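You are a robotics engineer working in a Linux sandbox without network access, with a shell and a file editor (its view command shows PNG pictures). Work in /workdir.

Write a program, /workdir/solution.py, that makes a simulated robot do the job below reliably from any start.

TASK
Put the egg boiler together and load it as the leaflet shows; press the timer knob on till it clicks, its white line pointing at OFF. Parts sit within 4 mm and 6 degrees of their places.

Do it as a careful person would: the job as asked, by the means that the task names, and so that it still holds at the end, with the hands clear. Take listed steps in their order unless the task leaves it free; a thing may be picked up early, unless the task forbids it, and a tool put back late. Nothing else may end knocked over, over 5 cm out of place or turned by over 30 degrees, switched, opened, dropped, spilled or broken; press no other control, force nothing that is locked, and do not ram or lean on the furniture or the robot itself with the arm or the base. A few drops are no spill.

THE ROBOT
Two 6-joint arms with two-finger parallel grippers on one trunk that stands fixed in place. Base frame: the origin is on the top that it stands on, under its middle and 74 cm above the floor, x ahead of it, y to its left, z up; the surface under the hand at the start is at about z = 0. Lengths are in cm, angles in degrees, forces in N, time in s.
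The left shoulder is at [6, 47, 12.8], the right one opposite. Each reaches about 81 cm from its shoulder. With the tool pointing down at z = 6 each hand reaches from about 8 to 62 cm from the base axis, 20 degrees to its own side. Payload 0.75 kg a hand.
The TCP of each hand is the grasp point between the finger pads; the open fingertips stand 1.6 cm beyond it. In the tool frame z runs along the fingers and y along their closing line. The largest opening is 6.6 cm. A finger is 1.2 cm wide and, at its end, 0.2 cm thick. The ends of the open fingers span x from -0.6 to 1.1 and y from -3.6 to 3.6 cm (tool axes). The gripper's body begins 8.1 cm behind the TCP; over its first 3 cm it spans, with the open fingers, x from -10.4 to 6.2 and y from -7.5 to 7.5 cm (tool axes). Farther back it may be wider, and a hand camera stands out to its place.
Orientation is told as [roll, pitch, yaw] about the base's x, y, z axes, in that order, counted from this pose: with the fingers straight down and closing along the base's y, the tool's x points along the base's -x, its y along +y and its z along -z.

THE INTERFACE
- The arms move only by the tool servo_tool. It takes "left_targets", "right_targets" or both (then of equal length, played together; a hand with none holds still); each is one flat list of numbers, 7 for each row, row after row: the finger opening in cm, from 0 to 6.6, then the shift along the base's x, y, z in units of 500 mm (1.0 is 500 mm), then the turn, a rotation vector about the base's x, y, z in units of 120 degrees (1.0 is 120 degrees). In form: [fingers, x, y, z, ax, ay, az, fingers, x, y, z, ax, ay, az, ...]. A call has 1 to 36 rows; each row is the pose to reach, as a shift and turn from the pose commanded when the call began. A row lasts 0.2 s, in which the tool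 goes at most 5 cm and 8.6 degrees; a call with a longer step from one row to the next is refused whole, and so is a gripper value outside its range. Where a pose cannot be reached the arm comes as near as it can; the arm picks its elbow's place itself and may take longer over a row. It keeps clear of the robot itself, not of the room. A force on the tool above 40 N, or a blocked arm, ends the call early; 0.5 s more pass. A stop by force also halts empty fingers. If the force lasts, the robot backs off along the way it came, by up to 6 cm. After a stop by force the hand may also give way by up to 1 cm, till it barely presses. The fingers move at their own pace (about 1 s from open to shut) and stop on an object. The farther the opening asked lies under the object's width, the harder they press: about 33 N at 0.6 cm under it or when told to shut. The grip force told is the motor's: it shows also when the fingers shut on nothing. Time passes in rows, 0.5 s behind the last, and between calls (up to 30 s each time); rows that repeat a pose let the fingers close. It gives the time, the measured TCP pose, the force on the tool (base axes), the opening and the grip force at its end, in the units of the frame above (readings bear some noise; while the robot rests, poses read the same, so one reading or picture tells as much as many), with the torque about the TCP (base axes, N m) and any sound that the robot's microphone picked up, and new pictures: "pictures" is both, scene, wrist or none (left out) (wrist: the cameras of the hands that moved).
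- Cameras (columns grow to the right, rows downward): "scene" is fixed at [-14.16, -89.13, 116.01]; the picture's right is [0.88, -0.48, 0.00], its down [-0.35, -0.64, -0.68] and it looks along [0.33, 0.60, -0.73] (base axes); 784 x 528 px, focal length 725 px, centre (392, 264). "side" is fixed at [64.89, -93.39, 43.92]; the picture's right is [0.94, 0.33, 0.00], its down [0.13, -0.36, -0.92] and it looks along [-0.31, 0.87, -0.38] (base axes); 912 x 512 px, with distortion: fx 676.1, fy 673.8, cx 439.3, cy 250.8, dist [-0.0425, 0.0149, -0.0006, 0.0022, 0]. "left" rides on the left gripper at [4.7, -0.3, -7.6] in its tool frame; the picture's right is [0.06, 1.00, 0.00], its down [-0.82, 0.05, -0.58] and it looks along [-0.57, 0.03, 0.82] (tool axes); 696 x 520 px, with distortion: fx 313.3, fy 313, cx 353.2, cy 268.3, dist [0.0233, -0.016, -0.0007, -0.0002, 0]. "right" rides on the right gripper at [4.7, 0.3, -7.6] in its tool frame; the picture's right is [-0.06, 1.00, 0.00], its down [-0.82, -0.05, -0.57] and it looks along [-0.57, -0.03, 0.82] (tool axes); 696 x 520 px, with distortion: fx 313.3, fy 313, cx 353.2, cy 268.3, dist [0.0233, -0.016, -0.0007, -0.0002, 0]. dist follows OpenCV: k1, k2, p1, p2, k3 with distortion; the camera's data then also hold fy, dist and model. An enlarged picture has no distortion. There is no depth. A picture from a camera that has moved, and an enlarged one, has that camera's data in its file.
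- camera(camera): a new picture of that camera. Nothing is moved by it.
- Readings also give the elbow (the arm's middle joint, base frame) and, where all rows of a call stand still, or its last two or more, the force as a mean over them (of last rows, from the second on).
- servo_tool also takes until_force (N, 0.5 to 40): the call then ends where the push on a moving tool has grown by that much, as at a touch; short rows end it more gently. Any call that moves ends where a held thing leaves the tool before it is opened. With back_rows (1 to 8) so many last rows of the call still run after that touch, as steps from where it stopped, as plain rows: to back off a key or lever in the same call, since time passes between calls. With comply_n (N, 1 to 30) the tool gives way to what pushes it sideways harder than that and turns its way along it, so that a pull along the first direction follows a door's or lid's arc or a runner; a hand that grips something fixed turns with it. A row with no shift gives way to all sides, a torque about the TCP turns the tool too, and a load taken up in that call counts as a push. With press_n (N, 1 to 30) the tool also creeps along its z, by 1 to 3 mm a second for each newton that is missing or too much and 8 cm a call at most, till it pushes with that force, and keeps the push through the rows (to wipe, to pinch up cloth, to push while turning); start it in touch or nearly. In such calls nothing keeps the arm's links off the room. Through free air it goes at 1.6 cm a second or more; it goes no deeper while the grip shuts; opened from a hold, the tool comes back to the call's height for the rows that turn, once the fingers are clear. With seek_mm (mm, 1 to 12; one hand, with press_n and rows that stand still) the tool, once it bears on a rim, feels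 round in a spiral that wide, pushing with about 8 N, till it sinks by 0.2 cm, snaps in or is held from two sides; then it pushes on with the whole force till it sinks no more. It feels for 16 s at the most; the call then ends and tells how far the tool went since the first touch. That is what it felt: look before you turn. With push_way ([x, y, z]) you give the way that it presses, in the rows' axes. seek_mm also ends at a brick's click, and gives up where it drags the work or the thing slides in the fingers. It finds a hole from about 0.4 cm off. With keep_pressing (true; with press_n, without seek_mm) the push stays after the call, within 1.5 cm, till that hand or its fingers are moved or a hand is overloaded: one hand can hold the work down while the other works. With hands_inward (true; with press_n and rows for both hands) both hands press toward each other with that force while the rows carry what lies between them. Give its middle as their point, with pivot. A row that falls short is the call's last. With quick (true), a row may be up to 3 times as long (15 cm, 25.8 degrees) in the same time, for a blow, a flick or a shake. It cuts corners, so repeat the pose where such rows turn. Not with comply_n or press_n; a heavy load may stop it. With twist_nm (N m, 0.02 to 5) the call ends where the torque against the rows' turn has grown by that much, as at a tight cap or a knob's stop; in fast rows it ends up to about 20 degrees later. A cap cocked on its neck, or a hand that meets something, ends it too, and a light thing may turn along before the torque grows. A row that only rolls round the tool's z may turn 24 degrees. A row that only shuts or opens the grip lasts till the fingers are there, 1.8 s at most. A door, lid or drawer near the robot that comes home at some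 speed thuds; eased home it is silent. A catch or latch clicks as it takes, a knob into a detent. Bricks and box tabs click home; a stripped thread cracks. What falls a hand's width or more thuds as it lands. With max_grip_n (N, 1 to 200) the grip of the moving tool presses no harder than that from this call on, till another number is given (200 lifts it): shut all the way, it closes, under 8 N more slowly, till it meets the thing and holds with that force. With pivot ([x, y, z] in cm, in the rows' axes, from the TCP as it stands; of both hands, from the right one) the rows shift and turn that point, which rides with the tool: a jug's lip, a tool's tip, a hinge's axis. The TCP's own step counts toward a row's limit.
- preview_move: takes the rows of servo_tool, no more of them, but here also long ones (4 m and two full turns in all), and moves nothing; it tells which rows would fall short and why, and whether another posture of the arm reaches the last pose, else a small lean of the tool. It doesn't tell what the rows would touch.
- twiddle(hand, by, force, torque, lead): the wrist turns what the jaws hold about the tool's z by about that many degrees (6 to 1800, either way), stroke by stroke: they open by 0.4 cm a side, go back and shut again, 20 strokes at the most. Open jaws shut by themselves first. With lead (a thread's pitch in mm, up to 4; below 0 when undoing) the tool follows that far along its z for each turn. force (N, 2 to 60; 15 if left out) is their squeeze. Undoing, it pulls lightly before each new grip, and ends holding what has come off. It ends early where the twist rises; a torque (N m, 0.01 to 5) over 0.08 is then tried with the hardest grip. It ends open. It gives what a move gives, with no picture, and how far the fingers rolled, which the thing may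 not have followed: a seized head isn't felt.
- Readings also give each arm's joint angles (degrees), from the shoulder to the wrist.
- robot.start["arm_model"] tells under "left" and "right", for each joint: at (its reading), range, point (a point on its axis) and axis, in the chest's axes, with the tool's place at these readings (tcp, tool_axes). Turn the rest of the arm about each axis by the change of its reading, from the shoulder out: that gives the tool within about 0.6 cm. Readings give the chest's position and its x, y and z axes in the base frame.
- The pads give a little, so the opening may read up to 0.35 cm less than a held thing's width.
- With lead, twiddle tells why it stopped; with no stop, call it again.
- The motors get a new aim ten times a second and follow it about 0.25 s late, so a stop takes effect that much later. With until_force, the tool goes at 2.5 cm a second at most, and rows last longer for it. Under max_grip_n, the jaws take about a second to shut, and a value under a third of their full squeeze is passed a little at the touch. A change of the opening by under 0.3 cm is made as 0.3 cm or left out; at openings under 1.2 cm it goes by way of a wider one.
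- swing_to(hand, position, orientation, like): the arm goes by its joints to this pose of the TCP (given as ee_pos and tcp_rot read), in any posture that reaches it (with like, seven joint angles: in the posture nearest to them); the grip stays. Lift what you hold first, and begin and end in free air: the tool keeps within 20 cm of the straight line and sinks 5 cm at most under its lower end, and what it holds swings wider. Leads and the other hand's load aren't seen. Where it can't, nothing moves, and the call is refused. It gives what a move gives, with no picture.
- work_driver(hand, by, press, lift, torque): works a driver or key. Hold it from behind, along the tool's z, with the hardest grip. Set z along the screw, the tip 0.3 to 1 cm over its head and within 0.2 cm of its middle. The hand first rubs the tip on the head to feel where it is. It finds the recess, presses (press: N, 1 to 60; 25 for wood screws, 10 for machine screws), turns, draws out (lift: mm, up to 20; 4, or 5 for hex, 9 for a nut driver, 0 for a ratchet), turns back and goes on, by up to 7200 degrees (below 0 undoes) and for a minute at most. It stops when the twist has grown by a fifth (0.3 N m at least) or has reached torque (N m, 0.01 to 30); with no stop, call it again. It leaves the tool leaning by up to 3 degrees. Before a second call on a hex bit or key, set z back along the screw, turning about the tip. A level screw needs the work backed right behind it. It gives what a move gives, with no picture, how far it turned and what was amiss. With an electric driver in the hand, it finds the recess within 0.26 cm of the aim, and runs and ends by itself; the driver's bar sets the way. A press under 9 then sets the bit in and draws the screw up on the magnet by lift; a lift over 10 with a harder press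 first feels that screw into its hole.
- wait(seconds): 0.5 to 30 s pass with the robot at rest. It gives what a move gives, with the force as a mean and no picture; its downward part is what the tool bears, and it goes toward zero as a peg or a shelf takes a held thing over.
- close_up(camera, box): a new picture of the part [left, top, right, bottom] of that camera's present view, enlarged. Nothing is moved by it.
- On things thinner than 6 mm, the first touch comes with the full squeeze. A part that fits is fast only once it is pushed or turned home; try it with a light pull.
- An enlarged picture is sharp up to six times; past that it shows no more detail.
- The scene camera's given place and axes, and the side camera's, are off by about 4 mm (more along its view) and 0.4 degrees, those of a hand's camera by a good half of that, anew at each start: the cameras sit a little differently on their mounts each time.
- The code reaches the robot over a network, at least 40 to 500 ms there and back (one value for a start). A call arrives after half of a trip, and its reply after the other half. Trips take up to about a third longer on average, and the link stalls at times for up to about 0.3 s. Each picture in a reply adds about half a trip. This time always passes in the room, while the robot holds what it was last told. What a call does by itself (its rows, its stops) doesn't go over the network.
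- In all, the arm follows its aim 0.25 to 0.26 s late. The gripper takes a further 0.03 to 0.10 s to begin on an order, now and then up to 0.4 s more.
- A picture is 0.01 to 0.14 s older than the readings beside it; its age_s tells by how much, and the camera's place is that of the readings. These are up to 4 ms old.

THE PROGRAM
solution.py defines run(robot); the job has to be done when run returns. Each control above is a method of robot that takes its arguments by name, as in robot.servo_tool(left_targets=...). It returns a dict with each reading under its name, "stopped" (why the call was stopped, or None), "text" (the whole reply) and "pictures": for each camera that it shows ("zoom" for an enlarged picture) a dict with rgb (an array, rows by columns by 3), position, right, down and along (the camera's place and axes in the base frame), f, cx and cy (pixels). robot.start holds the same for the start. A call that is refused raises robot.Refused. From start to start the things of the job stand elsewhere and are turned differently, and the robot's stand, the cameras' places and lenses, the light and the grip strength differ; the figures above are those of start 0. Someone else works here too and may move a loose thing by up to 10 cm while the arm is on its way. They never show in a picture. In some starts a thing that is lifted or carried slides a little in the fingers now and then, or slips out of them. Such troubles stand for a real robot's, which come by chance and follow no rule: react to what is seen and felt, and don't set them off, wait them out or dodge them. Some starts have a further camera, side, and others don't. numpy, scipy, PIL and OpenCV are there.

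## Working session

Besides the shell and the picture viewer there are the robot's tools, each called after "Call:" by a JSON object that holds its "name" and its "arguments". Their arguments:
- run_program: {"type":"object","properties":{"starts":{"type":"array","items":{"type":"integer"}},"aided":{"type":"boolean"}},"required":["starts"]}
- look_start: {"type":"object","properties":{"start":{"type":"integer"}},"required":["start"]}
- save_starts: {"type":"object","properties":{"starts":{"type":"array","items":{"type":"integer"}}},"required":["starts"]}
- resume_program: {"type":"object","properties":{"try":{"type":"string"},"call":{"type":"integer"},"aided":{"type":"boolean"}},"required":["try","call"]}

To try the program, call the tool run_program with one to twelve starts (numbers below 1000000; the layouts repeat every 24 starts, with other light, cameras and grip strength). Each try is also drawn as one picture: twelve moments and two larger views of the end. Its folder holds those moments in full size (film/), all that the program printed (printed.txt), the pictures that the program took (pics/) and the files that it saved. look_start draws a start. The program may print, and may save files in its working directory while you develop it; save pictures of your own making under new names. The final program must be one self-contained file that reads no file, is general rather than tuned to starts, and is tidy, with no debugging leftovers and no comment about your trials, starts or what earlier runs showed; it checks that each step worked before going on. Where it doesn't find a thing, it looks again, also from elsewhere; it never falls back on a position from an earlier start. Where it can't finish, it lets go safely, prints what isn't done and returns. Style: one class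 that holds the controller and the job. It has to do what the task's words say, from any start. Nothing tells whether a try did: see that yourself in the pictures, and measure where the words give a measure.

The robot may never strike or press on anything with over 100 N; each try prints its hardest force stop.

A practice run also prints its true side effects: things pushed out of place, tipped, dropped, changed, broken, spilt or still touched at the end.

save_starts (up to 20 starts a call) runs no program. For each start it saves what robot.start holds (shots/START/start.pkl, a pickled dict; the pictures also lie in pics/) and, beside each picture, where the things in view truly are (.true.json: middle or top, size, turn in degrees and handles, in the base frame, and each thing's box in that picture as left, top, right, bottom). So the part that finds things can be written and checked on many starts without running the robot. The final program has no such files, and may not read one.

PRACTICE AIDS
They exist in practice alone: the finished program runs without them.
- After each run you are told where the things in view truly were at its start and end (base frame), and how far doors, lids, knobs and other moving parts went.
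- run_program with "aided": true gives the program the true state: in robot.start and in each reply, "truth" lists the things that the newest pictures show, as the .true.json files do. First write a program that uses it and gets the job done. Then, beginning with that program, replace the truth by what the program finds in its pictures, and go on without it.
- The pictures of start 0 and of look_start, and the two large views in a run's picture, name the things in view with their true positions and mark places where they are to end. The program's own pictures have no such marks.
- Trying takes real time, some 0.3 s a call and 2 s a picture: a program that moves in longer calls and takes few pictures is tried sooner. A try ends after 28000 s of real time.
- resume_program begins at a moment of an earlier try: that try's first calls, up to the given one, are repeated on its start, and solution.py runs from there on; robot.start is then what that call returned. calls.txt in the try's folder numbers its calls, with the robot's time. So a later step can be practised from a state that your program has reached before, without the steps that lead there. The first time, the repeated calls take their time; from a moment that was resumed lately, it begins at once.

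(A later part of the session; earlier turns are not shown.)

```bash
cd /workdir; ls; wc -l core.py dev.py; sed -n 1,420p core.py
```

```text
__pycache__
a.py
core.py
core_v1.py
core_v2.py
core_v3.py
dev.py
dg.py
e2.py
e3.py
ed.py
eggfit.py
eggs.pkl
err.pkl
exp1.py
fr.py
fr2.py
m1.py
m2.py
m3.py
m4.py
m5.py
m6.py
m7.py
mont.py
ov.py
pics
rep.py
replay.py
res2.py
resid.py
runs
shots
solution.py
start0
summ.py
t1.py
t2.py
t3.py
t4.py
t5.py
truth.py
v0.py
v1.py
view
 1242 core.py
  127 dev.py
 1369 total
"""Assemble and load the egg boiler as its leaflet shows.

Every part has a model of its shape. Its outline is fitted to the cameras' pictures in one Kalman
filter that also learns the arms' joint offsets and the cameras' mounts. Grasps are chosen by reach
and clearance, and each part is looked at again once it has been let go.
Lengths are in cm and angles in radians unless they are written with DEG.
"""
from collections import namedtuple
from functools import lru_cache

import cv2
import numpy as np
from scipy.spatial import ConvexHull
from scipy.spatial.transform import Rotation

DEG = np.pi / 180
HANDS = ("left", "right")


# ---------------------------------------------------------------- rigid motions (4 x 4, stackable)

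def rigid(shift=(0, 0, 0), turn=(0, 0, 0)):
    shift, turn = np.broadcast_arrays(np.asarray(shift, float), np.asarray(turn, float))
    T = np.zeros(shift.shape[:-1] + (4, 4))
    T[..., :3, :3] = Rotation.from_rotvec(turn.reshape(-1, 3).copy()).as_matrix().reshape(T[..., :3, :3].shape)
    T[..., :3, 3], T[..., 3, 3] = shift, 1
    return T


def about(axis, angle):
    return rigid(turn=np.multiply.outer(angle, np.eye(3)[axis]))


def along(axis, length):
    return rigid(np.multiply.outer(length, np.eye(3)[axis]))


def turn_of(T):
    return Rotation.from_matrix(T[..., :3, :3].reshape(-1, 3, 3)).as_rotvec().reshape(T.shape[:-2] + (3,))


def moved(T, points):
    return points @ T[..., :3, :3].swapaxes(-1, -2) + T[..., None, :3, 3]


def lean_of(T):
    return np.arctan2(norm(T[..., :2, 2]), T[..., 2, 2])


def adjoint(T):
    """Turns a twist (turn, shift) in the frame T into one in T's parent."""
    R = T[:3, :3]
    return np.block([[R, 0 * R], [np.cross(T[:3, 3], R.T).T, R]])


def norm(vectors):
    return np.linalg.norm(vectors, axis=-1)


def unit(vectors):
    return vectors / (norm(vectors)[..., None] + 1e-12)


inv = np.linalg.inv


# ---------------------------------------------------------------- shapes

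# Weights on the log of (red, green, blue, the least of them, the most) that rise where a picture
# passes onto a thing of that colour.
COLOURS = {"red": (1, -1, 0, 0, 0), "yellow": (.5, .5, -1, 0, 0), "white": (.3, -.6, .3, 1, -.55),
           "black": (-.4, -.35, -.25, 0, 0), "steel": (-.1, -.5, 1, 0, 0), "haze": (0, 0, 1, 0, 0)}
WEIGHTS = np.array(list(COLOURS.values()))
CELL = 0.025


def channels(rgb):
    return np.log(np.dstack([rgb, rgb.min(-1), rgb.max(-1)]) + 12)


def band(r0, r1, z0, z1):
    return [(r0, z0), (r1, z0), (r1, z1), (r0, z1)]


def solid(profile, colour=None, at=(0, 0), half=(0, 0), kind="opaque", lowest=-9, key=False):
    """An (r, z) profile swept round a point, or round a rectangle with the half sides `half`.

    It holds a distance table and samples of its edges with the normals of the faces that meet there.
    kind is opaque, clear, hole (cuts the solids before it) or mark (an outline without a body).
    Edges under `lowest` are left out. A key solid is one that shows how its part is turned.
    """
    profile, at, half = np.array(profile, float), np.array(at, float), np.array(half, float)
    count = 96 if profile[:, 0].max() > 3 else 48
    angle = np.arange(count + 1) * 2 * np.pi / count
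    facet = np.c_[np.cos(angle), np.sin(angle)]
    out = unit(facet[1:] + facet[:-1])
    core = at + np.sign(out) * half
    rim, rim_out = core, out
    if half.any():
        for side in facet[:-1:count // 4].round():
            across = np.array([-side[1], side[0]])
            offsets = np.linspace(-1, 1, 30)[:, None] * across * half
            rim, rim_out = np.r_[rim, at + side * half + offsets], np.r_[rim_out, side + 0 * offsets]
    step = np.roll(profile, -1, 0) - profile
    normal = unit(np.c_[step[:, 1], -step[:, 0]])

    def swept(rz, directions, origin=0):
        return np.c_[origin + rz[0] * directions, np.full(len(directions), rz[1])]

    edges = []
    for i, corner in enumerate(profile):
        if corner[0] > 0 and (kind != "hole" or corner[0] == profile[:, 0].min()):
            edges.append((swept(corner, rim_out, rim), swept(normal[i - 1], rim_out), swept(normal[i], rim_out)))
        if normal[i, 0] > 0.05 and kind != "hole":
            pieces = int(norm(step[i]) / 0.25) + 1
            edges += [(swept(corner + (k + 0.5) / pieces * step[i], out, core), swept(normal[i], facet[:-1]),
                       swept(normal[i], facet[1:])) for k in range(pieces)]
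    edges = np.concatenate(edges, axis=1)
    low = np.array([-3, profile[:, 1].min() - 3])
    filled = np.zeros(((profile.max(0) + 3 - low) / CELL).astype(int)[::-1], np.uint8)
    for mirror in (1, -1):
        cv2.fillPoly(filled, [((profile * (mirror, 1) - low) / CELL).round().astype(np.int32)], 1)
    table = CELL * (cv2.distanceTransform(1 - filled, cv2.DIST_L2, 0) - cv2.distanceTransform(filled, cv2.DIST_L2, 0))
    colour = list(COLOURS).index(colour) if colour else -1
    return {"colour": colour, "kind": kind, "key": key, "at": at, "half": half, "low": low, "table": table,
            "bore": profile[:, 0].min(), "edges": edges[:, edges[0, :, 2] > lowest]}


def distance(body, points):
    """From points to a solid, negative inside; a hole has its bore for an inside. True up to 3 cm."""
    r = norm(np.maximum(np.abs(points[..., :2] - body["at"]) - body["half"], 0))
    if body["kind"] == "hole":
        return r - body["bore"]
    rows, columns = body["table"].shape
    return body["table"][np.clip((points[..., 2] - body["low"][1]) / CELL + 0.5, 0, rows - 1).astype(int),
                         np.minimum((r - body["low"][0]) / CELL + 0.5, columns - 1).astype(int)]


def shape(solids, circles, turns=1, **more):
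    """A part: its solids, the (radius, height, colour, sign) circles by which it is first spotted,
    and how many of its turns about z look alike (0: all of them)."""
    points = np.concatenate([s["edges"][0] for s in solids])
    hull = points[ConvexHull(points).vertices]
    hull = hull[np.unique((hull / 0.8).round(), axis=0, return_index=True)[1]]
    middle = (points.min(0) + points.max(0)) / 2
    return {"solids": solids, "circles": circles, "turns": turns, "hull": hull, "middle": middle,
            "radius": norm(points - middle).max(), **more}


def holes(places, bore, colour):
    return [solid(band(bore, bore + 1, 0, .4), colour, place, kind="hole", key=True) for place in places]


def post(top, colour=None):
    return solid([(0, .4), (.5, .4), (.5, top - 1.3), (.8, top - 1.3), (.8, top), (0, top)], colour)


EGG_HOLES = [(3.1, 3.1), (3.1, -3.1), (-3.1, -3.1), (-3.1, 3.1)]
CUP_HOLES = [(0, 4.1), (0, -4.1)]
EGG = [(2.15 * np.sin(a) * (1 + .11 * np.cos(a)), -2.85 * np.cos(a)) for a in np.linspace(0, np.pi, 33)]
# Directions spread evenly over the sphere, among which an egg's axis is sought.
AXES = np.array([(np.sqrt(1 - z * z) * np.cos(2.39996 * i), np.sqrt(1 - z * z) * np.sin(2.39996 * i), z)
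                 for i, z in enumerate(np.linspace(-1, 1, 4000))])

# Origins lie under the middle of each part, an egg's at its middle. The base's x points at OFF.
SHAPES = {
    "base": shape([
        solid([(6.67, 6.2), (8.35, 6.2), (8.35, 7), (7.65, 7), (7.65, 7.8), (7.45, 7.8), (7.45, 7), (6.67, 7)], "black"),
        solid(band(4.78, 5.25, 4, 4.37), "black"),
        solid([(0, 0), (8.28, 0), (8.28, 6.1), (6.9, 6.1), (6.9, 3.95), (0, 3.95)]),
        solid(band(0, 1.8, 0, 3.1), "black", (9.5, 0), (2.15, 1.65), lowest=.2, key=True)],
        [(8.35, 6.6, "black", 1), (6.67, 6.4, "black", -1)]),
    "knob": shape([solid(band(0, 1.4, 0, 1.8), "red", lowest=.3),
                   solid(band(0, .02, 1.8, 1.82), "white", (.66, 0), (.68, .11), "mark", key=True)],
                  [(1.4, 1.1, "red", 1)]),
    "dish": shape([solid(band(0, 4.6, 1.56, 1.6), "steel", kind="mark"),
                   solid([(0, 0), (4.6, 0), (4.6, 1.5), (4.5, 1.5), (4.5, .1), (0, .1)])], [(4.6, 1.6, "steel", 1)], 0),
    "egg rack": shape([solid(band(0, 7.27, 0, .4), "red"), *holes(EGG_HOLES, 1.74, "red"), post(5.2, "red")],
                      [(7.2, .3, "red", 1)], 4),
    "egg": shape([solid(EGG, "white")], [(2.3, 2.4, "white", 1)], 0),
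    "ring": shape([solid([(7.9, 0), (8.15, 0), (8.15, 6), (7.65, 6), (7.65, 6.8), (7.45, 6.8), (7.45, 6), (6.7, 6),
                          (6.7, 5.7), (7.9, 5.7)], "haze", kind="clear")],
                  [(6.7, 5.8, "haze", -1), (8.15, 5.8, "haze", 1)], 0),
    "cup rack": shape([solid(band(0, 7.24, 0, .4), "white"), *holes(CUP_HOLES, 2.34, "white"), post(4.6)],
                      [(7.2, .3, "white", 1)], 2),
    "cup": shape([solid(band(0, 2.8, 1.3, 2.8), "yellow"),
                  solid([(0, 0), (1.5, 0), (2.1, .6), (2.1, 1.3), (0, 1.3)], "yellow", lowest=9e-1)],
                 [(2.8, 2.1, "yellow", 1)], 0),
    "lid": shape([solid([(0, 0), (8.15, 0), (8.15, 2.6), (7, 4.6), (3.8, 6.1), (0, 6.12)], "haze", kind="clear"),
                  solid([(0, 6.12), (.9, 6.12), (.9, 7.15), (1.5, 7.15), (1.5, 8.32), (0, 8.4)], "black")],
                 [(1.5, 7.7, "black", 1), (8.15, 1.5, "haze", 1)], 0),
}
PARTS = ["base", "knob", "dish", "egg rack", "egg 1", "egg 2", "egg 3", "egg 4", "ring", "cup rack",
         "cup 1", "cup 2", "lid"]
BOARD = 0.8
SWELL = 0.5


Setback = RuntimeError


def kind_of(name):
    return name.rstrip(" 1234")


def other_of(hand):
    return HANDS[hand == "left"]


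# The gripper in its tool frame, as convex blocks; the fingers' y counts from their pads.
FINGER = [[(x, y, 1.6) for x in (-.08, .9) for y in (0, .17)]
          + [(-2, .5, -3), (2.4, .5, -3), (-1.9, 2.8, -3), (1.9, 2.8, -3)],
          [(x, y, z) for x, z in ((-2, -3), (2.3, -2.6), (3.1, -3.3), (3.1, -4.6), (-2.6, -4.3), (-2, -7.5), (2, -7.5))
           for y in (.5, 2.9)]]
BODY = [[(x, y, z) for x in xs for y in (-wide, wide) for z in zs] for xs, wide, zs in (
    ((-2.3, 2.3), 7.5, (-7.2, -10.2)), ((2.3, 6.2), 1.2, (-6.6, -8.9)), ((-10.8, -3), 2.8, (-9.2, -14)),
    ((-3.5, 3.2), 3.2, (-10, -22)))]


def gripper_blocks(opening):
    return [(np.array(block) + (0, opening / 2, 0)) * (1, side, 1) for block in FINGER for side in (1, -1)] + [
        np.array(block, float) for block in BODY]


@lru_cache
def gripper_cloud(opening):
    """Points on the gripper's edges; the two fingertips come first."""
    lines = [np.linspace(block[a], block[b], int(norm(block[a] - block[b]) / (.5 if i < 2 else 1.3)) + 2)
             for i, block in enumerate(gripper_blocks(opening))
             for a, b in {tuple(sorted(face[[k, k - 1]])) for face in ConvexHull(block).simplices for k in range(3)}]
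    return np.unique(np.concatenate(lines).round(1), axis=0)


# How each kind is gripped: at (r, z), with the fingertips `reach` beyond that; the width there, the
# openings to come and to go with, the squeeze (N), the most that the tool may lean (degrees), and
# the heights over its seat from which the part comes down and at which it enters.
Grip = namedtuple("Grip", "r z reach width come go force lean above enters")
GRIPS = {
    "knob": Grip(0, 1.2, .5, 2.8, 5, 4, 200, 45, 3, 1.3),
    "dish": Grip(4.55, 1.35, .35, .1, 2.5, .6, 200, 20, 5, .9),
    "egg rack": Grip(0, 4.55, .5, 1.6, 6.6, 4, 200, 45, 3.5, 1.3),
    "egg": Grip(0, -.3, .8, 4.3, 6.4, 5.4, 10, 70, 4, .9),
    "ring": Grip(7.42, 5.85, .8, 1.45, 4, 2.8, 200, 35, 7, 1.3),
    "cup rack": Grip(0, 3.95, .5, 1.6, 6.6, 4, 200, 50, 3.5, 1.3),
    "cup": Grip(0, 2.15, .4, 5.6, 6.6, 6.6, 12, 45, 3.5, 1.4),
    "lid": Grip(0, 7.75, .5, 3, 6.6, 5, 200, 55, 6, 1.3),
}

# What each kind rests on in the end, and where.
SEATS = {"knob": ("base", [(10.95, 0, 3.1)]), "dish": ("base", [(0, 0, 4)]), "egg rack": ("base", [(0, 0, 7)]),
         "egg": ("egg rack", [(*hole, 2.2) for hole in EGG_HOLES]), "ring": ("base", [(0, 0, 7)]),
         "cup rack": ("ring", [(0, 0, 6)]), "cup": ("cup rack", [(*hole, -.9) for hole in CUP_HOLES]),
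         "lid": ("ring", [(0, 0, 6)])}


class EggBoilerJob:
    """The controller of both arms and the job that they do."""

    def __init__(self, robot):
        self.robot = robot
        model = robot.start["arm_model"]
        self.shoulder = {h: np.add(model[h]["point"][1], robot.start["chest position"]) for h in HANDS}
        joints = np.array([model["left"]["point"][j] for j in (1, 3, 5)] + [model["left"]["tcp"]])
        self.links = norm(np.diff(joints, axis=0))
        self.limits = DEG * np.array([(-170, 170), (-90, 78), (10, 163), (-168, 168), (16, 121), (-168, 168)])
        self.play = DEG * np.array([.3, .7, .4, .15, .12, .35])
        self.slack = {h: np.zeros(6) for h in HANDS}
        self.opening = {h: 6.6 for h in HANDS}
        self.begun, self.done, self.gaps, self.surveys, self.clicked, self.doubted = set(), set(), {}, 0, False, None
        self.reading = robot.start
        self.joints = {h: self.read_joints(h) for h in HANDS}
        self.lens = {name: robot.start["pictures"][name] for name in HANDS + ("scene",)}

        # The filter: six errors (turn, shift) for each frame, and for each arm's joint offsets.
        frames = list(HANDS) + [c + " camera" for c in self.lens] + PARTS
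        self.slot = {n: slice(6 * i, 6 * i + 6) for i, n in enumerate(frames + [h + " joints" for h in HANDS])}
        self.cov = np.eye(6 * len(self.slot))
        self.offset = {h: np.zeros(6) for h in HANDS}
        self.parent, self.local, self.votes = {}, {}, {}
        for hand in HANDS:
            self.put(hand, rigid(), None, .2 * DEG, .1)
            self.cov[self.slot[hand + " joints"], self.slot[hand + " joints"]] = np.diag(
                (DEG * np.array([2, 1, 1.2, 3.5, 2, 3.5])) ** 2)
        for name, lens in self.lens.items():
            T = rigid(lens["position"])
            T[:3, :3] = np.transpose([lens["right"], lens["down"], lens["along"]])
            self.put(name + " camera", rigid(T[:3, 3], turn_of(T)), name if name in HANDS else None, .4 * DEG, .4)

    # ------------------------------------------------------------ kinematics

    def chain(self, hand, q):
        """The frames of the six joints and of the tool, for angles (heading, upper arm's lean, elbow,
        forearm's roll, wrist's bend, tool's roll)."""
        upper, fore, tool = self.links
        frames = [rigid(self.shoulder[hand])]
        for i, (axis, length) in enumerate(((2, 0), (1, upper), (1, 0), (2, fore), (1, 0), (2, tool))):
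            frames.append(frames[-1] @ about(axis, q[..., i]) @ along(2, length))
        return frames

    def angles(self, hand, T):
        """Joint angles for tool poses, elbow up and wrist bent forward."""
        upper, fore, tool = self.links
        wrist = T[..., :3, 3] - tool * T[..., :3, 2] - self.shoulder[hand]
        span = norm(wrist)
        heading = np.arctan2(wrist[..., 1], wrist[..., 0])
        elbow = np.arccos(np.clip((span ** 2 - upper ** 2 - fore ** 2) / (2 * upper * fore), -1, 1))
        lean = np.arccos(wrist[..., 2] / span) - np.arctan2(fore * np.sin(elbow), upper + fore * np.cos(elbow))
        R = inv(about(2, heading) @ about(1, lean + elbow)) @ T
        return np.stack([heading, lean, elbow, np.arctan2(R[..., 1, 2], R[..., 0, 2]),
                         np.arccos(np.clip(R[..., 2, 2], -1, 1)), np.arctan2(R[..., 2, 1], -R[..., 2, 0])], -1)

    def read_joints(self, hand):
        turn = Rotation.from_euler("xyz", self.reading[hand + "_tcp_rot"], degrees=True).as_rotvec()
        return self.angles(hand, rigid(self.reading[hand + "_ee_pos"], turn) @ about(1, np.pi))

    def solve(self, hand, T):
        """The joint readings at which the tool truly stands at T."""
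        return self.angles(hand, T @ inv(self.local[hand])) - self.offset[hand]

    def strain(self, hand, T):
        """How awkward poses are for the arm; infinite where it cannot take them."""
        q = self.solve(hand, T)
        room = np.minimum(q - self.limits[:, 0], self.limits[:, 1] - q)
        cost = (np.maximum(1 - room / (DEG * np.array([20, 10, 25, 20, 15, 20])), 0) ** 2).sum(-1)
        return np.where((room > 0).all(-1), cost + .05 * (q[..., [3, 5]] ** 2).sum(-1), np.inf)

    # ------------------------------------------------------------ the filter

    def pose(self, name):
        if name in HANDS:
            return self.chain(name, self.joints[name] + self.offset[name])[-1] @ self.local[name]
        return self.pose(self.parent[name]) @ self.local[name] if self.parent[name] else self.local[name]

    def twists(self, name):
        """How each of the filter's errors moves that frame."""
        S = self.twists(self.parent[name]) if self.parent[name] else np.zeros((6, len(self.cov)))
        S[:, self.slot[name]] = adjoint(self.pose(name))
        if name in HANDS:
            frames = self.chain(name, self.joints[name] + self.offset[name])
            S[:, self.slot[name + " joints"]] = np.transpose(
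                [adjoint(T)[:, axis] for T, axis in zip(frames, (2, 1, 1, 2, 1, 2))])
        return S

    def put(self, name, T, parent, turn, shift, pivot=(0, 0, 0)):
        """Set a frame anew, unsure by `turn` about `pivot` and by `shift`, in its own axes."""
        self.parent[name], self.local[name] = parent, inv(self.pose(parent)) @ T if parent else T
        self.cov[self.slot[name]] = self.cov[:, self.slot[name]] = 0
        self.loosen(name, turn, shift, pivot)

    def loosen(self, name, turn, shift, pivot=(0, 0, 0)):
        spread = adjoint(rigid(pivot)) * np.r_[np.broadcast_to(turn, 3), np.broadcast_to(shift, 3)]
        self.cov[self.slot[name], self.slot[name]] += spread @ spread.T

    def nudge(self, change):
        for name, T in self.local.items():
            self.local[name] = T @ rigid(change[self.slot[name]][3:], change[self.slot[name]][:3])
        for hand in HANDS:
            self.offset[hand] = self.offset[hand] + change[self.slot[hand + " joints"]]

    def snapshot(self):
        return tuple(part.copy() for part in (self.parent, self.local, self.offset, self.votes, self.cov))

    def restore(self, state):
        self.parent, self.local, self.offset, self.votes, self.cov = (part.copy() for part in state)

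    def known(self):
        """The parts whose poses are known, with those of all that they rest on."""
        names = []
        for name in PARTS:
            if name in self.local and self.parent[name] in (None, *HANDS, *names):
                names.append(name)
        return names

    def forget(self, name):
        self.local.pop(name, None)
        self.votes.pop(name, None)

    def middle(self, name):
        return moved(self.pose(name), SHAPES[kind_of(name)]["middle"][None])[0]

    # ------------------------------------------------------------ seeing

    def project(self, view, points):
        """Pixels and depths of points in the base frame."""
        seen = moved(inv(self.pose(view["frame"])), points)
        depth = np.maximum(seen[..., 2], .1)
        return seen[..., :2] / depth[..., None] * view["f"] + (view["cx"] - .5, view["cy"] - .5), depth

    def picture(self, camera, points=None, margin=1.5):
        """A picture enlarged round these points, or of the whole view; None if they lie outside it."""
        size = np.array(self.lens[camera]["rgb"].shape[1::-1])
        low, high = np.zeros(2), size
        if points is not None:
            pixels, depth = self.project({**self.lens[camera], "frame": camera + " camera"}, points)
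            pad = margin * self.lens[camera]["f"] / depth.mean()
            low, high = np.maximum(pixels.min(0) - pad, 0), np.minimum(pixels.max(0) + pad, size)
            if (high - low < pad).any():
                return None
            half = size / 2 * max(((high - low) / size).max(), 1 / 5)
            centre = np.clip((low + high) / 2, half, size - half)
            low, high = centre - half, centre + half
        shot = self.robot.close_up(camera=camera, box=[int(round(c)) for c in (*low, *high)])["pictures"]["zoom"]
        return {"frame": camera + " camera", "f": shot["f"], "cx": shot["cx"], "cy": shot["cy"], "size": size,
                "image": cv2.GaussianBlur(shot["rgb"].astype(np.float32), (0, 0), 1)}

    @staticmethod
    def sample(image, pixels):
        pixels = pixels.astype(np.float32)
        return cv2.remap(image, pixels[..., 0], pixels[..., 1], cv2.INTER_LINEAR, borderMode=cv2.BORDER_REPLICATE)

    def in_view(self, view, points):
        """Which points lie in the picture and behind neither gripper."""
        pixels, depth = self.project(view, points)
        free = (pixels > 4).all(-1) & (pixels < view["size"] - 5).all(-1) & (depth > 1)
        for hand in HANDS:
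            to_tool = inv(self.pose(hand))
            eye, ends = (to_tool @ self.pose(view["frame"]))[:3, 3], moved(to_tool, points[free])
            blocks = gripper_blocks(self.reading[hand + "_gripper_width"])
            hidden = np.zeros(len(ends), bool)
            for block in blocks[:4] if view["frame"].startswith(hand) else blocks:
```

```bash
cd /workdir; sed -n 420,820p core.py
```

```text
            for block in blocks[:4] if view["frame"].startswith(hand) else blocks:
                planes = ConvexHull(block).equations
                gap, rate = .15 - planes[:, 3] - planes[:, :3] @ eye, (ends - eye) @ planes[:, :3].T + 1e-9
                hidden |= (np.where(rate < 0, gap / rate, 0).max(1, initial=0)
                           < np.where(rate > 0, gap / rate, 1).min(1, initial=1))
            free[free] = ~hidden
        return free

    def outline(self, view, name, T, spacing=5, others=True):
        """The part's outline as it would show at T: its points, their normals and (key flag, colour, 0)."""
        eye = (inv(T) @ self.pose(view["frame"]))[:3, 3]
        found = []
        for body in SHAPES[kind_of(name)]["solids"]:
            if body["colour"] >= 0:
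                points, one, two = body["edges"]
                a, b = ((eye - points) * one).sum(1), ((eye - points) * two).sum(1)
                keep = np.nonzero(a * b < 0)[0]
                cells = self.project(view, moved(T, points[keep]))[0] // spacing
                keep = keep[np.unique(cells @ (1e5, 1), return_index=True)[1]]
                normals = unit(np.abs(b[keep, None]) * one[keep] + np.abs(a[keep, None]) * two[keep])
                found.append(np.stack([points[keep], normals, 0 * normals + (body["key"], body["colour"], 0)]))
        edge = np.concatenate(found, axis=1)
        edge = edge[:, self.in_view(view, moved(T, edge[0]))]
        # Drop what a solid hides, a clear one from close by, and what has its own colour for a background.
        start = moved(T, edge[0] + .1 * edge[1])
        ray = unit(self.pose(view["frame"])[:3, 3] - start)
        keep = np.ones(len(start), bool)
        for other in [name] + [n for n in self.known() if others and n != name]:
            model, to_part = SHAPES[kind_of(other)], inv(T if other == name else self.pose(other))
            origin, way = moved(to_part, start), ray @ to_part[:3, :3].T
            nearest = ((model["middle"] - origin) * way).sum(1)
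            near = np.nonzero(keep & (norm(origin + nearest[:, None] * way - model["middle"]) < model["radius"]))[0]
            steps = nearest[near, None] + np.arange(model["radius"], -model["radius"], -.03 * spacing)
            trace = origin[near, None] + steps[..., None] * way[near, None]
            hit = np.zeros(steps.shape, int)
            for body in model["solids"]:
                if body["kind"] != "mark":
                    inside = distance(body, trace) < 0
                    if body["kind"] == "clear" and other != name:
                        inside &= (steps > 0) & (steps < 1.5)
                    hit = np.where(inside, (1 + (edge[2, near, 1:2] == body["colour"])) * (body["kind"] != "hole"), hit)
            first = np.arange(len(near)), (hit > 0).argmax(1)
            keep[near] = (hit[first] == 0) | (hit[first] == 1) & (steps[first] < .3)
        return edge[:, keep]

    def trace(self, view, T, edge):
        """An outline in the picture: pixels, outward directions, and how a twist moves it outward."""
        points, camera = moved(T, edge[0]), self.pose(view["frame"])
        pixels, depth = self.project(view, points)
        out = unit(edge[1] @ T[:3, :3].T @ camera[:3, :2])
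        slope = np.c_[out * view["f"], -(out * (pixels - (view["cx"], view["cy"]))).sum(1)] / depth[:, None]
        slope = slope @ camera[:3, :3].T
        return pixels, out, np.c_[np.cross(points, slope), slope]

    def best_shift(self, view, pixels, out, edge, window):
        """The shift of an outline within the window that best parts its colours, and its score."""
        step = max(1.5, window / 12)
        grid = np.mgrid[-window:window + .1:step, -window:window + .1:step].reshape(2, -1, 1).transpose(1, 2, 0)
        inner, outer = (channels(self.sample(view["image"], pixels + grid + side * (step + 1) * out)) for side in (-1, 1))
        score = np.clip(((inner - outer) * WEIGHTS[edge[2, :, 1].astype(int)]).sum(2), -.1, .25).mean(1) / .25
        best = (score - .03 * norm(grid[:, 0]) / window).argmax()
        return grid[best, 0], score[best]

    def edges(self, view, pixels, out, edge, reach):
        """The likeliest edge across each outline point, and its strength from 0 to 1."""
        steps = np.arange(-reach - 2, reach + 2.1, .5)
        line = pixels[:, None] + steps[:, None] * out[:, None]
        rgb = sum(self.sample(view["image"], line + side * out[:, None, ::-1] * (1, -1)) for side in (-2, 0, 2)) / 3
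        feature = (channels(rgb) * WEIGHTS[edge[2, :, 1:2].astype(int)]).sum(2)
        drop, change, steps = (feature[:, :-4] - feature[:, 4:]) / 2, norm(rgb[:, :-4] - rgb[:, 4:]), steps[2:-2]
        before, here, after = change[:, :-2], change[:, 1:-1], change[:, 2:]
        drop = np.where((here > before) & (here >= after), np.maximum(drop[:, 1:-1] - .006, 0), 0)
        best = (drop / (drop + .08) * np.exp(-(steps[1:-1] / reach) ** 2)).argmax(1)
        at = np.arange(len(pixels)), best
        fine = np.clip((before[at] - after[at]) / np.minimum(before[at] - 2 * here[at] + after[at], -1e-6), -1, 1)
        return pixels + (steps[best + 1] + fine / 4)[:, None] * out, drop[at] / (drop[at] + .015)

    def fit(self, view, name, keys=True, fixed=None):
        """Update the filter from the part's outline, with or without its key solids, or from a fixed one.
        Gives the share of it that the picture bears out, or None if too little of it is in view."""
        def outline():
            whole = self.outline(view, name, self.pose(name)) if fixed is None else fixed
            return whole[:, whole[2, :, 0] <= keys]

        edge, change = outline(), np.zeros(len(self.cov))
        if edge.shape[1] < 12:
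            return None
        prior = inv(self.cov)
        S = self.twists(name) - self.twists(view["frame"])
        pixels, out, slope = self.trace(view, self.pose(name), edge)
        doubt = np.sqrt(np.einsum("ij,jk,ik->i", slope, S @ self.cov @ S.T, slope)).max()
        scale = view["f"] / self.project(view, moved(self.pose(name), edge[0]))[1].mean()
        shift, _ = self.best_shift(view, pixels, out, edge, min(3 * doubt + 3, 3 * scale))
        noise, swell = np.hypot(.5, .02 * scale), 0
        for turn, reach in enumerate(np.geomspace(np.clip(doubt, 4, max(4, .8 * scale)), 2 + noise, 6)):
            if turn in (2, 4):
                edge = outline()
                if edge.shape[1] < 12:
                    return 0
            pixels, out, _ = self.trace(view, self.pose(name), edge)
            target, strength = self.edges(view, pixels + shift * (turn == 0), out, edge, reach)
            S = self.twists(name) - self.twists(view["frame"])
            miss = ((pixels + shift * (turn == 0) - target) * out).sum(1) - swell
            for _ in range(3):
                weight = strength / (1 + (miss / max(noise, reach / 3)) ** 2) ** 2 * min(1, 40 / len(miss)) / noise ** 2
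                pixels, _, slope = self.trace(view, self.pose(name), edge)
                miss = ((pixels - target) * out).sum(1)
                # Blur swells or shrinks a whole outline by part of a pixel; that is estimated along.
                share = weight / (weight.sum() + 1 / SWELL ** 2)
                weighed = (slope - share @ slope).T * weight
                information = prior + S.T @ (weighed @ slope) @ S
                step = np.linalg.solve(information, -prior @ change - S.T @ (weighed @ miss))
                self.nudge(step)
                change += step
                miss += slope @ (S @ step)
                swell = share @ miss
                miss -= swell
        self.cov = inv(information)
        self.cov = (self.cov + self.cov.T) / 2
        borne, key = strength / (1 + (miss / (2 * noise)) ** 4), edge[2, :, 0] > 0
        if name in self.votes:
            self.vote(view, name, target, out, weight)
        support = min(borne.mean(), borne[key].mean() + .15) if key.sum() > 8 else borne.mean()
        return support - max(change @ prior @ change - 25, 0) / 100

    def vote(self, view, name, pixels, out, weight):
        """Add up how badly each axis explains an egg's outline. One view leaves two axes open, which
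        mirror each other; the sum over several views tells them apart."""
        rays = (pixels - (view["cx"] - .5, view["cy"] - .5)) / view["f"]
        normals = unit(np.c_[out, -(out * rays).sum(1)]) @ self.pose(view["frame"])[:3, :3].T
        cosines = np.linspace(-1, 1, 101)
        extent = (np.c_[np.sqrt(1 - cosines ** 2), cosines] @ np.transpose(EGG)).max(1)
        gaps = np.interp(AXES @ normals.T, cosines, extent)
        gaps -= gaps @ (np.linalg.pinv(normals * np.sqrt(weight)[:, None]) * np.sqrt(weight)).T @ normals.T
        pixel = norm(self.middle(name) - self.pose(view["frame"])[:3, 3]) / view["f"]
        cost = np.log(1 + gaps ** 2 / (.02 ** 2 + pixel ** 2 / 4)) @ weight * 20 / (weight.sum() + 1e-9)
        self.votes[name] = self.votes[name] + cost

    def favoured(self, name):
        """Poses of an egg where it is, with its axes in the order of the votes."""
        x, y, z = AXES[np.argsort(self.votes[name])[:150]].T
        return rigid(self.pose(name)[:3, 3]) @ about(2, np.arctan2(y, x)) @ about(1, np.arccos(z))

    def point(self, name, T):
        self.put(name, T, self.parent[name], (.08, .08, .01), .7)

    def match(self, view, name, keys=True):
        """Fit the part. An egg is then turned to the axis that its views favour, if that is another."""
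        support, votes = self.fit(view, name, keys), self.votes.get(name)
        if support and name in self.votes and votes[AXES @ self.pose(name)[:3, 2] > .98].min() > votes.min() + 1:
            self.point(name, self.favoured(name)[0])
            support, self.votes[name] = self.fit(view, name), votes
        return support

    def unsettle(self, name, shift):
        """Allow for a part's having moved by about `shift`. What stands on the table or has been seen
        to sit right keeps its height, and but for an egg it stays flat."""
        model, egg = SHAPES[kind_of(name)], kind_of(name) == "egg"
        free = self.parent[name] in HANDS or (not self.parent[name] if egg else name in self.begun - self.done)
        self.loosen(name, np.array([free or egg, free or egg, model["turns"] > 0]) * shift / model["radius"],
                    np.array([1, 1, free or .1 * egg]) * shift, model["middle"])

    def track(self, view, name):
        """Fit a known part: True if it is there or close by, False if not, None if the view cannot tell."""
        before = self.snapshot()
        for shift in (0, .7):
            if shift and name in self.votes:
                self.point(name, self.likeliest(view, name, self.favoured(name)[:150:4], .6)[0])
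            self.unsettle(name, shift)
            support = self.match(view, name)
            if support and support > self.enough(name) + .15 * shift:
                return True
            self.restore(before)
            if support is None:
                return None
        return False

    @staticmethod
    def enough(name):
        return {"ring": .3, "lid": .3, "base": .4, "egg": .55}.get(kind_of(name), .5)

    def hull(self, *names):
        return np.concatenate([moved(self.pose(name), SHAPES[kind_of(name)]["hull"]) for name in names])

    def look(self, camera, *names):
        """Take a close picture of these parts and track them; tells of the last one."""
        view = self.picture(camera, self.hull(*names))
        return view and [self.track(view, name) for name in names][-1]

    def discover(self, view, name):
        """Search a whole picture for the part, and make sure of it in a close one."""
        before = self.snapshot()
        if not self.find(view, name):
            return False
        turned = self.pose(name) @ about(2, np.arange(0, 360, 45) * DEG)
        close = self.picture(view["frame"].split()[0], moved(turned, SHAPES[kind_of(name)]["hull"]).reshape(-1, 3))
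        spot = np.r_[self.pose(name)[:2, 3], self.level(name) if self.parent[name] else 0]
        self.restore(before)
        return self.find(close, name, [spot])

    def level(self, name):
        """How much higher the part rests on the boiler than on the table; 0 before its turn has come."""
        return self.places(name)[0][2] - self.lies(name)[0, 2, 3] if name in self.begun else 0

    def spots(self, view, name, level):
        """Free places at this level at which the picture shows the part's circles, the best first."""
        cell = .25
        ground = np.stack(np.meshgrid(np.arange(6, 68, cell), np.arange(-62, 62, cell), [level], indexing="ij"), -1)[:, :, 0]
        score, circles = 0, SHAPES[kind_of(name)]["circles"]
        for radius, height, colour, sign in circles:
            points = ground + (0, 0, height + BOARD)
            feature = channels(self.sample(view["image"], self.project(view, points)[0])) @ COLOURS[colour]
            slope = np.array(np.gradient(cv2.GaussianBlur(feature, (0, 0), 1.2)))
            free = cv2.resize(self.in_view(view, points[::4, ::4].reshape(-1, 3)).astype(float).reshape(
                points[::4, ::4].shape[:2]), feature.shape[::-1]) > .9
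            slope *= free / (np.hypot(*slope) + .02)
            cells = int(radius / cell) + 5
            offsets = np.mgrid[-cells:cells + 1, -cells:cells + 1] * cell
            span = np.hypot(*offsets) + 1e-9
            ring = np.exp(-((span - radius) / .35) ** 2)
            kernels = -sign * offsets / span * ring / ring.sum() / len(circles)
            score = score + sum(cv2.filter2D(s, -1, k, borderType=cv2.BORDER_CONSTANT) for s, k in zip(slope, kernels))
        peaks = (score == cv2.dilate(score, np.ones((11, 11)))) & (score > .15)
        if level:
            peaks &= norm(ground[..., :2] - self.places(name)[0][:2]) < 11
        for other in self.known():
            if self.parent[other] not in HANDS and (kind_of(other) == kind_of(name) or not level):
                peaks &= norm(ground[..., :2] - self.middle(other)[:2]) > .55 * SHAPES[kind_of(other)]["radius"] + 1
        return list(ground[peaks][np.argsort(-score[peaks])][:4])

    def lies(self, name):
        """The ways in which a loose part may rest, as poses over a point of the table."""
        if kind_of(name) == "egg":
            lying = along(2, 2.3) @ about(2, np.arange(0, 360, 20) * DEG) @ about(1, 90 * DEG)
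            return np.concatenate([along(2, [3, 4.2]), lying])
        return along(2, [0 if name == "base" else .7])

    def put_loose(self, name, T, level=0):
        """Enter a part that rests at about T, on the table or, higher up, on the boiler."""
        support = SEATS[kind_of(name)][0] if level else None
        if kind_of(name) == "egg":
            self.put(name, T, support, (.2, .2, .01), 1)
            self.votes[name] = (3. * (np.abs(AXES[:, 2] - .65) < .3) + 5 * (AXES[:, 2] < -.35)) * (not level)
        else:
            tilt, height = {"base": (.1, .03), "ring": (4, .4), "lid": (4, .4)}.get(
                name, (6, .6) if name in self.begun else (.5, .4))
            self.put(name, T, support, (tilt * DEG, tilt * DEG, .15 if SHAPES[kind_of(name)]["turns"] else .01),
                     (2, 2, height))

    def likeliest(self, view, name, poses, slip):
        """These poses of the part, ordered by how well the picture shows it, or else its key solids,
        within `slip` cm of them."""
        scores, keyed = np.zeros(len(poses)), SHAPES[kind_of(name)]["turns"]
        for i, T in enumerate(poses):
            edge = self.outline(view, name, T, 8, others=False)
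            edge = edge[:, edge[2, :, 0] > 0] if keyed else edge
            if edge.shape[1] > 2:
                scale = view["f"] / self.project(view, T[None, :3, 3])[1][0]
                pixels, out, _ = self.trace(view, T, edge)
                scores[i] = self.best_shift(view, pixels, out, edge, max(slip * scale, 1.5))[1]
                scores[i] = (scores[i] - .3) * len(pixels) if keyed else scores[i]
        return poses[np.argsort(-scores)]

    def find(self, view, name, spots=None):
        """Search a picture for a part whose place is not known. All over the picture its round body is
        sought; at given spots its turn is found too."""
        self.forget(name)
        before, best = self.snapshot(), (self.enough(name) + .05, None)
        turns, closely = SHAPES[kind_of(name)]["turns"], spots is not None
        if not closely:
            spots = [spot for level in {0, self.level(name)} for spot in self.spots(view, name, level)]
        for spot in spots:
            for T in self.likeliest(view, name, rigid(spot) @ self.lies(name), .6)[:2]:
                self.put_loose(name, T, spot[2])
                support = self.match(view, name, keys=False)
                if turns and closely and support:
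                    T = self.likeliest(view, name, self.pose(name) @ about(2, np.arange(0, 360 / turns, 3) * DEG), .1)[0]
                    self.restore(before)
                    self.put_loose(name, T, spot[2])
                    support = self.fit(view, name)
                if support and support > best[0] and self.shown(view, name, closely) > .7:
                    best = support, self.snapshot()
                self.restore(before)
        if best[1]:
            self.restore(best[1])
        return bool(best[1])

    def shown(self, view, name, keys=True):
        """The share of the part's solids, of the key ones or of the others, that lies in the picture's free area."""
        groups = [[body["edges"][0, ::5] for body in SHAPES[kind_of(name)]["solids"] if body["key"] == key]
                  for key in {False, keys}]
        return min(self.in_view(view, moved(self.pose(name), np.concatenate(group))).mean() for group in groups if group)

    def find_fingers(self, hand):
        """Learn from the open fingertips how the camera sits on its hand."""
        eye, pieces = self.local[hand + " camera"][:3, 3], []
        for side in (1, -1):
            corners = np.array([(1.15, .74, .6), (.9, .17, 1.6), (.9, 0, 1.6), (-.08, 0, 1.6), (-.5, .115, .6)])
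            corners = (corners + (0, self.reading[hand + "_gripper_width"] / 2, 0)) * (1, side, 1)
            for a, b in zip(corners[[0, 2, 3]], corners[[1, 3, 4]]):
                points = a + np.linspace(.15, .85, 10)[:, None] * (b - a)
                normals = unit(np.cross(b - a, points - eye))
                normals *= np.sign(normals @ (a - corners.mean(0)))[:, None]
                pieces.append([points, normals, 0 * points + (0, list(COLOURS).index("black"), 0)])
        edge = np.concatenate(pieces, axis=1)
        view, before = self.picture(hand, moved(self.pose(hand), edge[0]), .8), self.snapshot()
        if self.fit(view, hand, fixed=edge) < .6:
            self.restore(before)
            return False
        return True

    # ------------------------------------------------------------ moving

    def note(self, reply):
        """Take in a reply's readings. What the arm's model misses fades as the arm moves on."""
        self.reading = reply
        self.clicked |= any(sound in str(reply.get("heard")) for sound in ("snap", "click"))
        for hand in HANDS:
            q = self.read_joints(hand)
            travel = norm(q - self.joints[hand])
            self.joints[hand] = q
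            if travel > .3 * DEG:
                kept = .9 * np.exp(-travel / (60 * DEG))
                self.local[hand] = rigid(kept * self.local[hand][:3, 3], kept * turn_of(self.local[hand]))
                self.cov[self.slot[hand]] *= kept
                self.cov[:, self.slot[hand]] *= kept
                self.loosen(hand, .2 * DEG * np.sqrt(1 - kept ** 2), .1 * np.sqrt(1 - kept ** 2))

    def follow(self, hand, path, rest=1, **options):
        """Drive through joint readings, one a row. Each joint's aim leads it by its play, which makes
        up for friction. Tells whether the arm got through without being stopped."""
        last, slack, aims = self.joints[hand], self.slack[hand], []
        origin = last + slack
        for q in path:
            going = np.abs(q - last) > .04 * DEG
            slack, last = np.where(going, np.sign(q - last) * self.play, slack), np.where(going, q, last)
            aims.append(last + slack)
        poses = self.chain(hand, np.array([origin] + aims + aims[-1:] * rest))[-1]
        while len(poses) > 1:
            turns = turn_of(poses[1:37] @ inv(poses[0]))
            count = int(np.cumprod(norm(turns) < 150 * DEG).sum())
            rows = np.c_[np.full(count, self.opening[hand]), (poses[1:count + 1, :3, 3] - poses[0, :3, 3]) / 50,
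                         turns[:count] / (120 * DEG)]
            self.note(self.robot.servo_tool(**{hand + "_targets": rows.ravel().tolist()}, **options))
            poses = poses[count:]
            if self.reading["stopped"] or norm((self.chain(hand, self.joints[hand])[-1] - poses[0])[:3, 3]) > 4:
                self.slack[hand] = np.zeros(6)
                return False
        self.slack[hand] = np.clip(aims[-1] - self.joints[hand], -self.play, self.play)
        return True

    def paced(self, hand, waypoints, pace):
        """Rows along a line of joint waypoints, at most `pace` cm apart and eased at both ends."""
        line = np.concatenate([np.linspace(a, b, 12, endpoint=False) for a, b in zip(waypoints, waypoints[1:])]
                              + [waypoints[-1:]])
        poses = self.chain(hand, line)[-1]
        length = np.r_[0, np.cumsum(np.maximum.reduce([
            norm(np.diff(poses[:, :3, 3], axis=0)) / pace, norm(turn_of(poses[1:] @ inv(poses[:-1]))) / (7 * DEG),
            np.abs(np.diff(line, axis=0)).max(1) / (9 * DEG)]) + 1e-9)]
        count = int(length[-1]) + (3 if length[-1] > 1 else 1)
        speed = np.minimum(1, np.minimum(np.arange(1, count + 1), np.arange(count, 0, -1)) / 3 + .1)
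        marks = np.cumsum(speed) / speed.sum() * length[-1]
        return np.transpose([np.interp(marks, length, column) for column in line.T])

    def straight(self, hand, start, end):
        """Joint waypoints along a straight line of the tool."""
        share = np.linspace(0, 1, 7)[:, None]
        poses = rigid(turn=share * turn_of(end @ inv(start))) @ start
        poses[:, :3, 3] = start[:3, 3] + share * (end - start)[:3, 3]
        return self.solve(hand, poses)

    def viewpoint(self, hand, target, span, slant=0., swing=0.):
        """The tool pose that shows the target from `span` away in the part of the picture that the
        fingers leave free, as near as may be to this slant from upright and swing from the arm's heading."""
        heading = np.arctan2(*(target - self.shoulder[hand])[1::-1])
        slants, swings = (a.ravel() for a in np.meshgrid(np.arange(0, 76, 5) * DEG, np.arange(-90, 91, 15) * DEG))
        poses = (rigid(target) @ about(2, heading + swings) @ about(1, np.pi - slants) @ along(2, -span)
                 @ about(1, 15 * DEG) @ rigid(-self.local[hand + " camera"][:3, 3]))
        cost = self.strain(hand, poses) + 3 * np.abs(slants - slant) + np.abs(swings - swing)
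        return poses[cost.argmin()]

    def clearance(self, points, ignore=()):
        """The distance from points to the nearest thing that stands on the table, up to 3 cm."""
        x, y, z = np.moveaxis(points, -1, 0)
        gap = np.minimum(3, np.maximum(.8 * (55.5 + .72 * z - x), np.abs(y) - 30))  # the leaflet's room
        gap = np.minimum(gap, np.hypot(x, y) - 7)  # the trunk
        for shoulder in self.shoulder.values():
            span = norm(points[..., :2] - shoulder[:2])
            gap = np.minimum(gap, np.minimum(span - 4.5, np.maximum(span - 6.6, z - 8.2)))
        for name in self.known():
            model = SHAPES[kind_of(name)]
            if name not in ignore and self.parent[name] not in HANDS:
                near = norm(points - self.middle(name)) < model["radius"] + 3
                if near.any():
                    local, own = moved(inv(self.pose(name)), points[near]), 3
                    for body in model["solids"]:
                        if body["kind"] != "mark":
                            own = (np.maximum(own, -distance(body, local)) if body["kind"] == "hole"
                                   else np.minimum(own, distance(body, local)))
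                    gap[near] = np.minimum(gap[near], own)
        return gap
```

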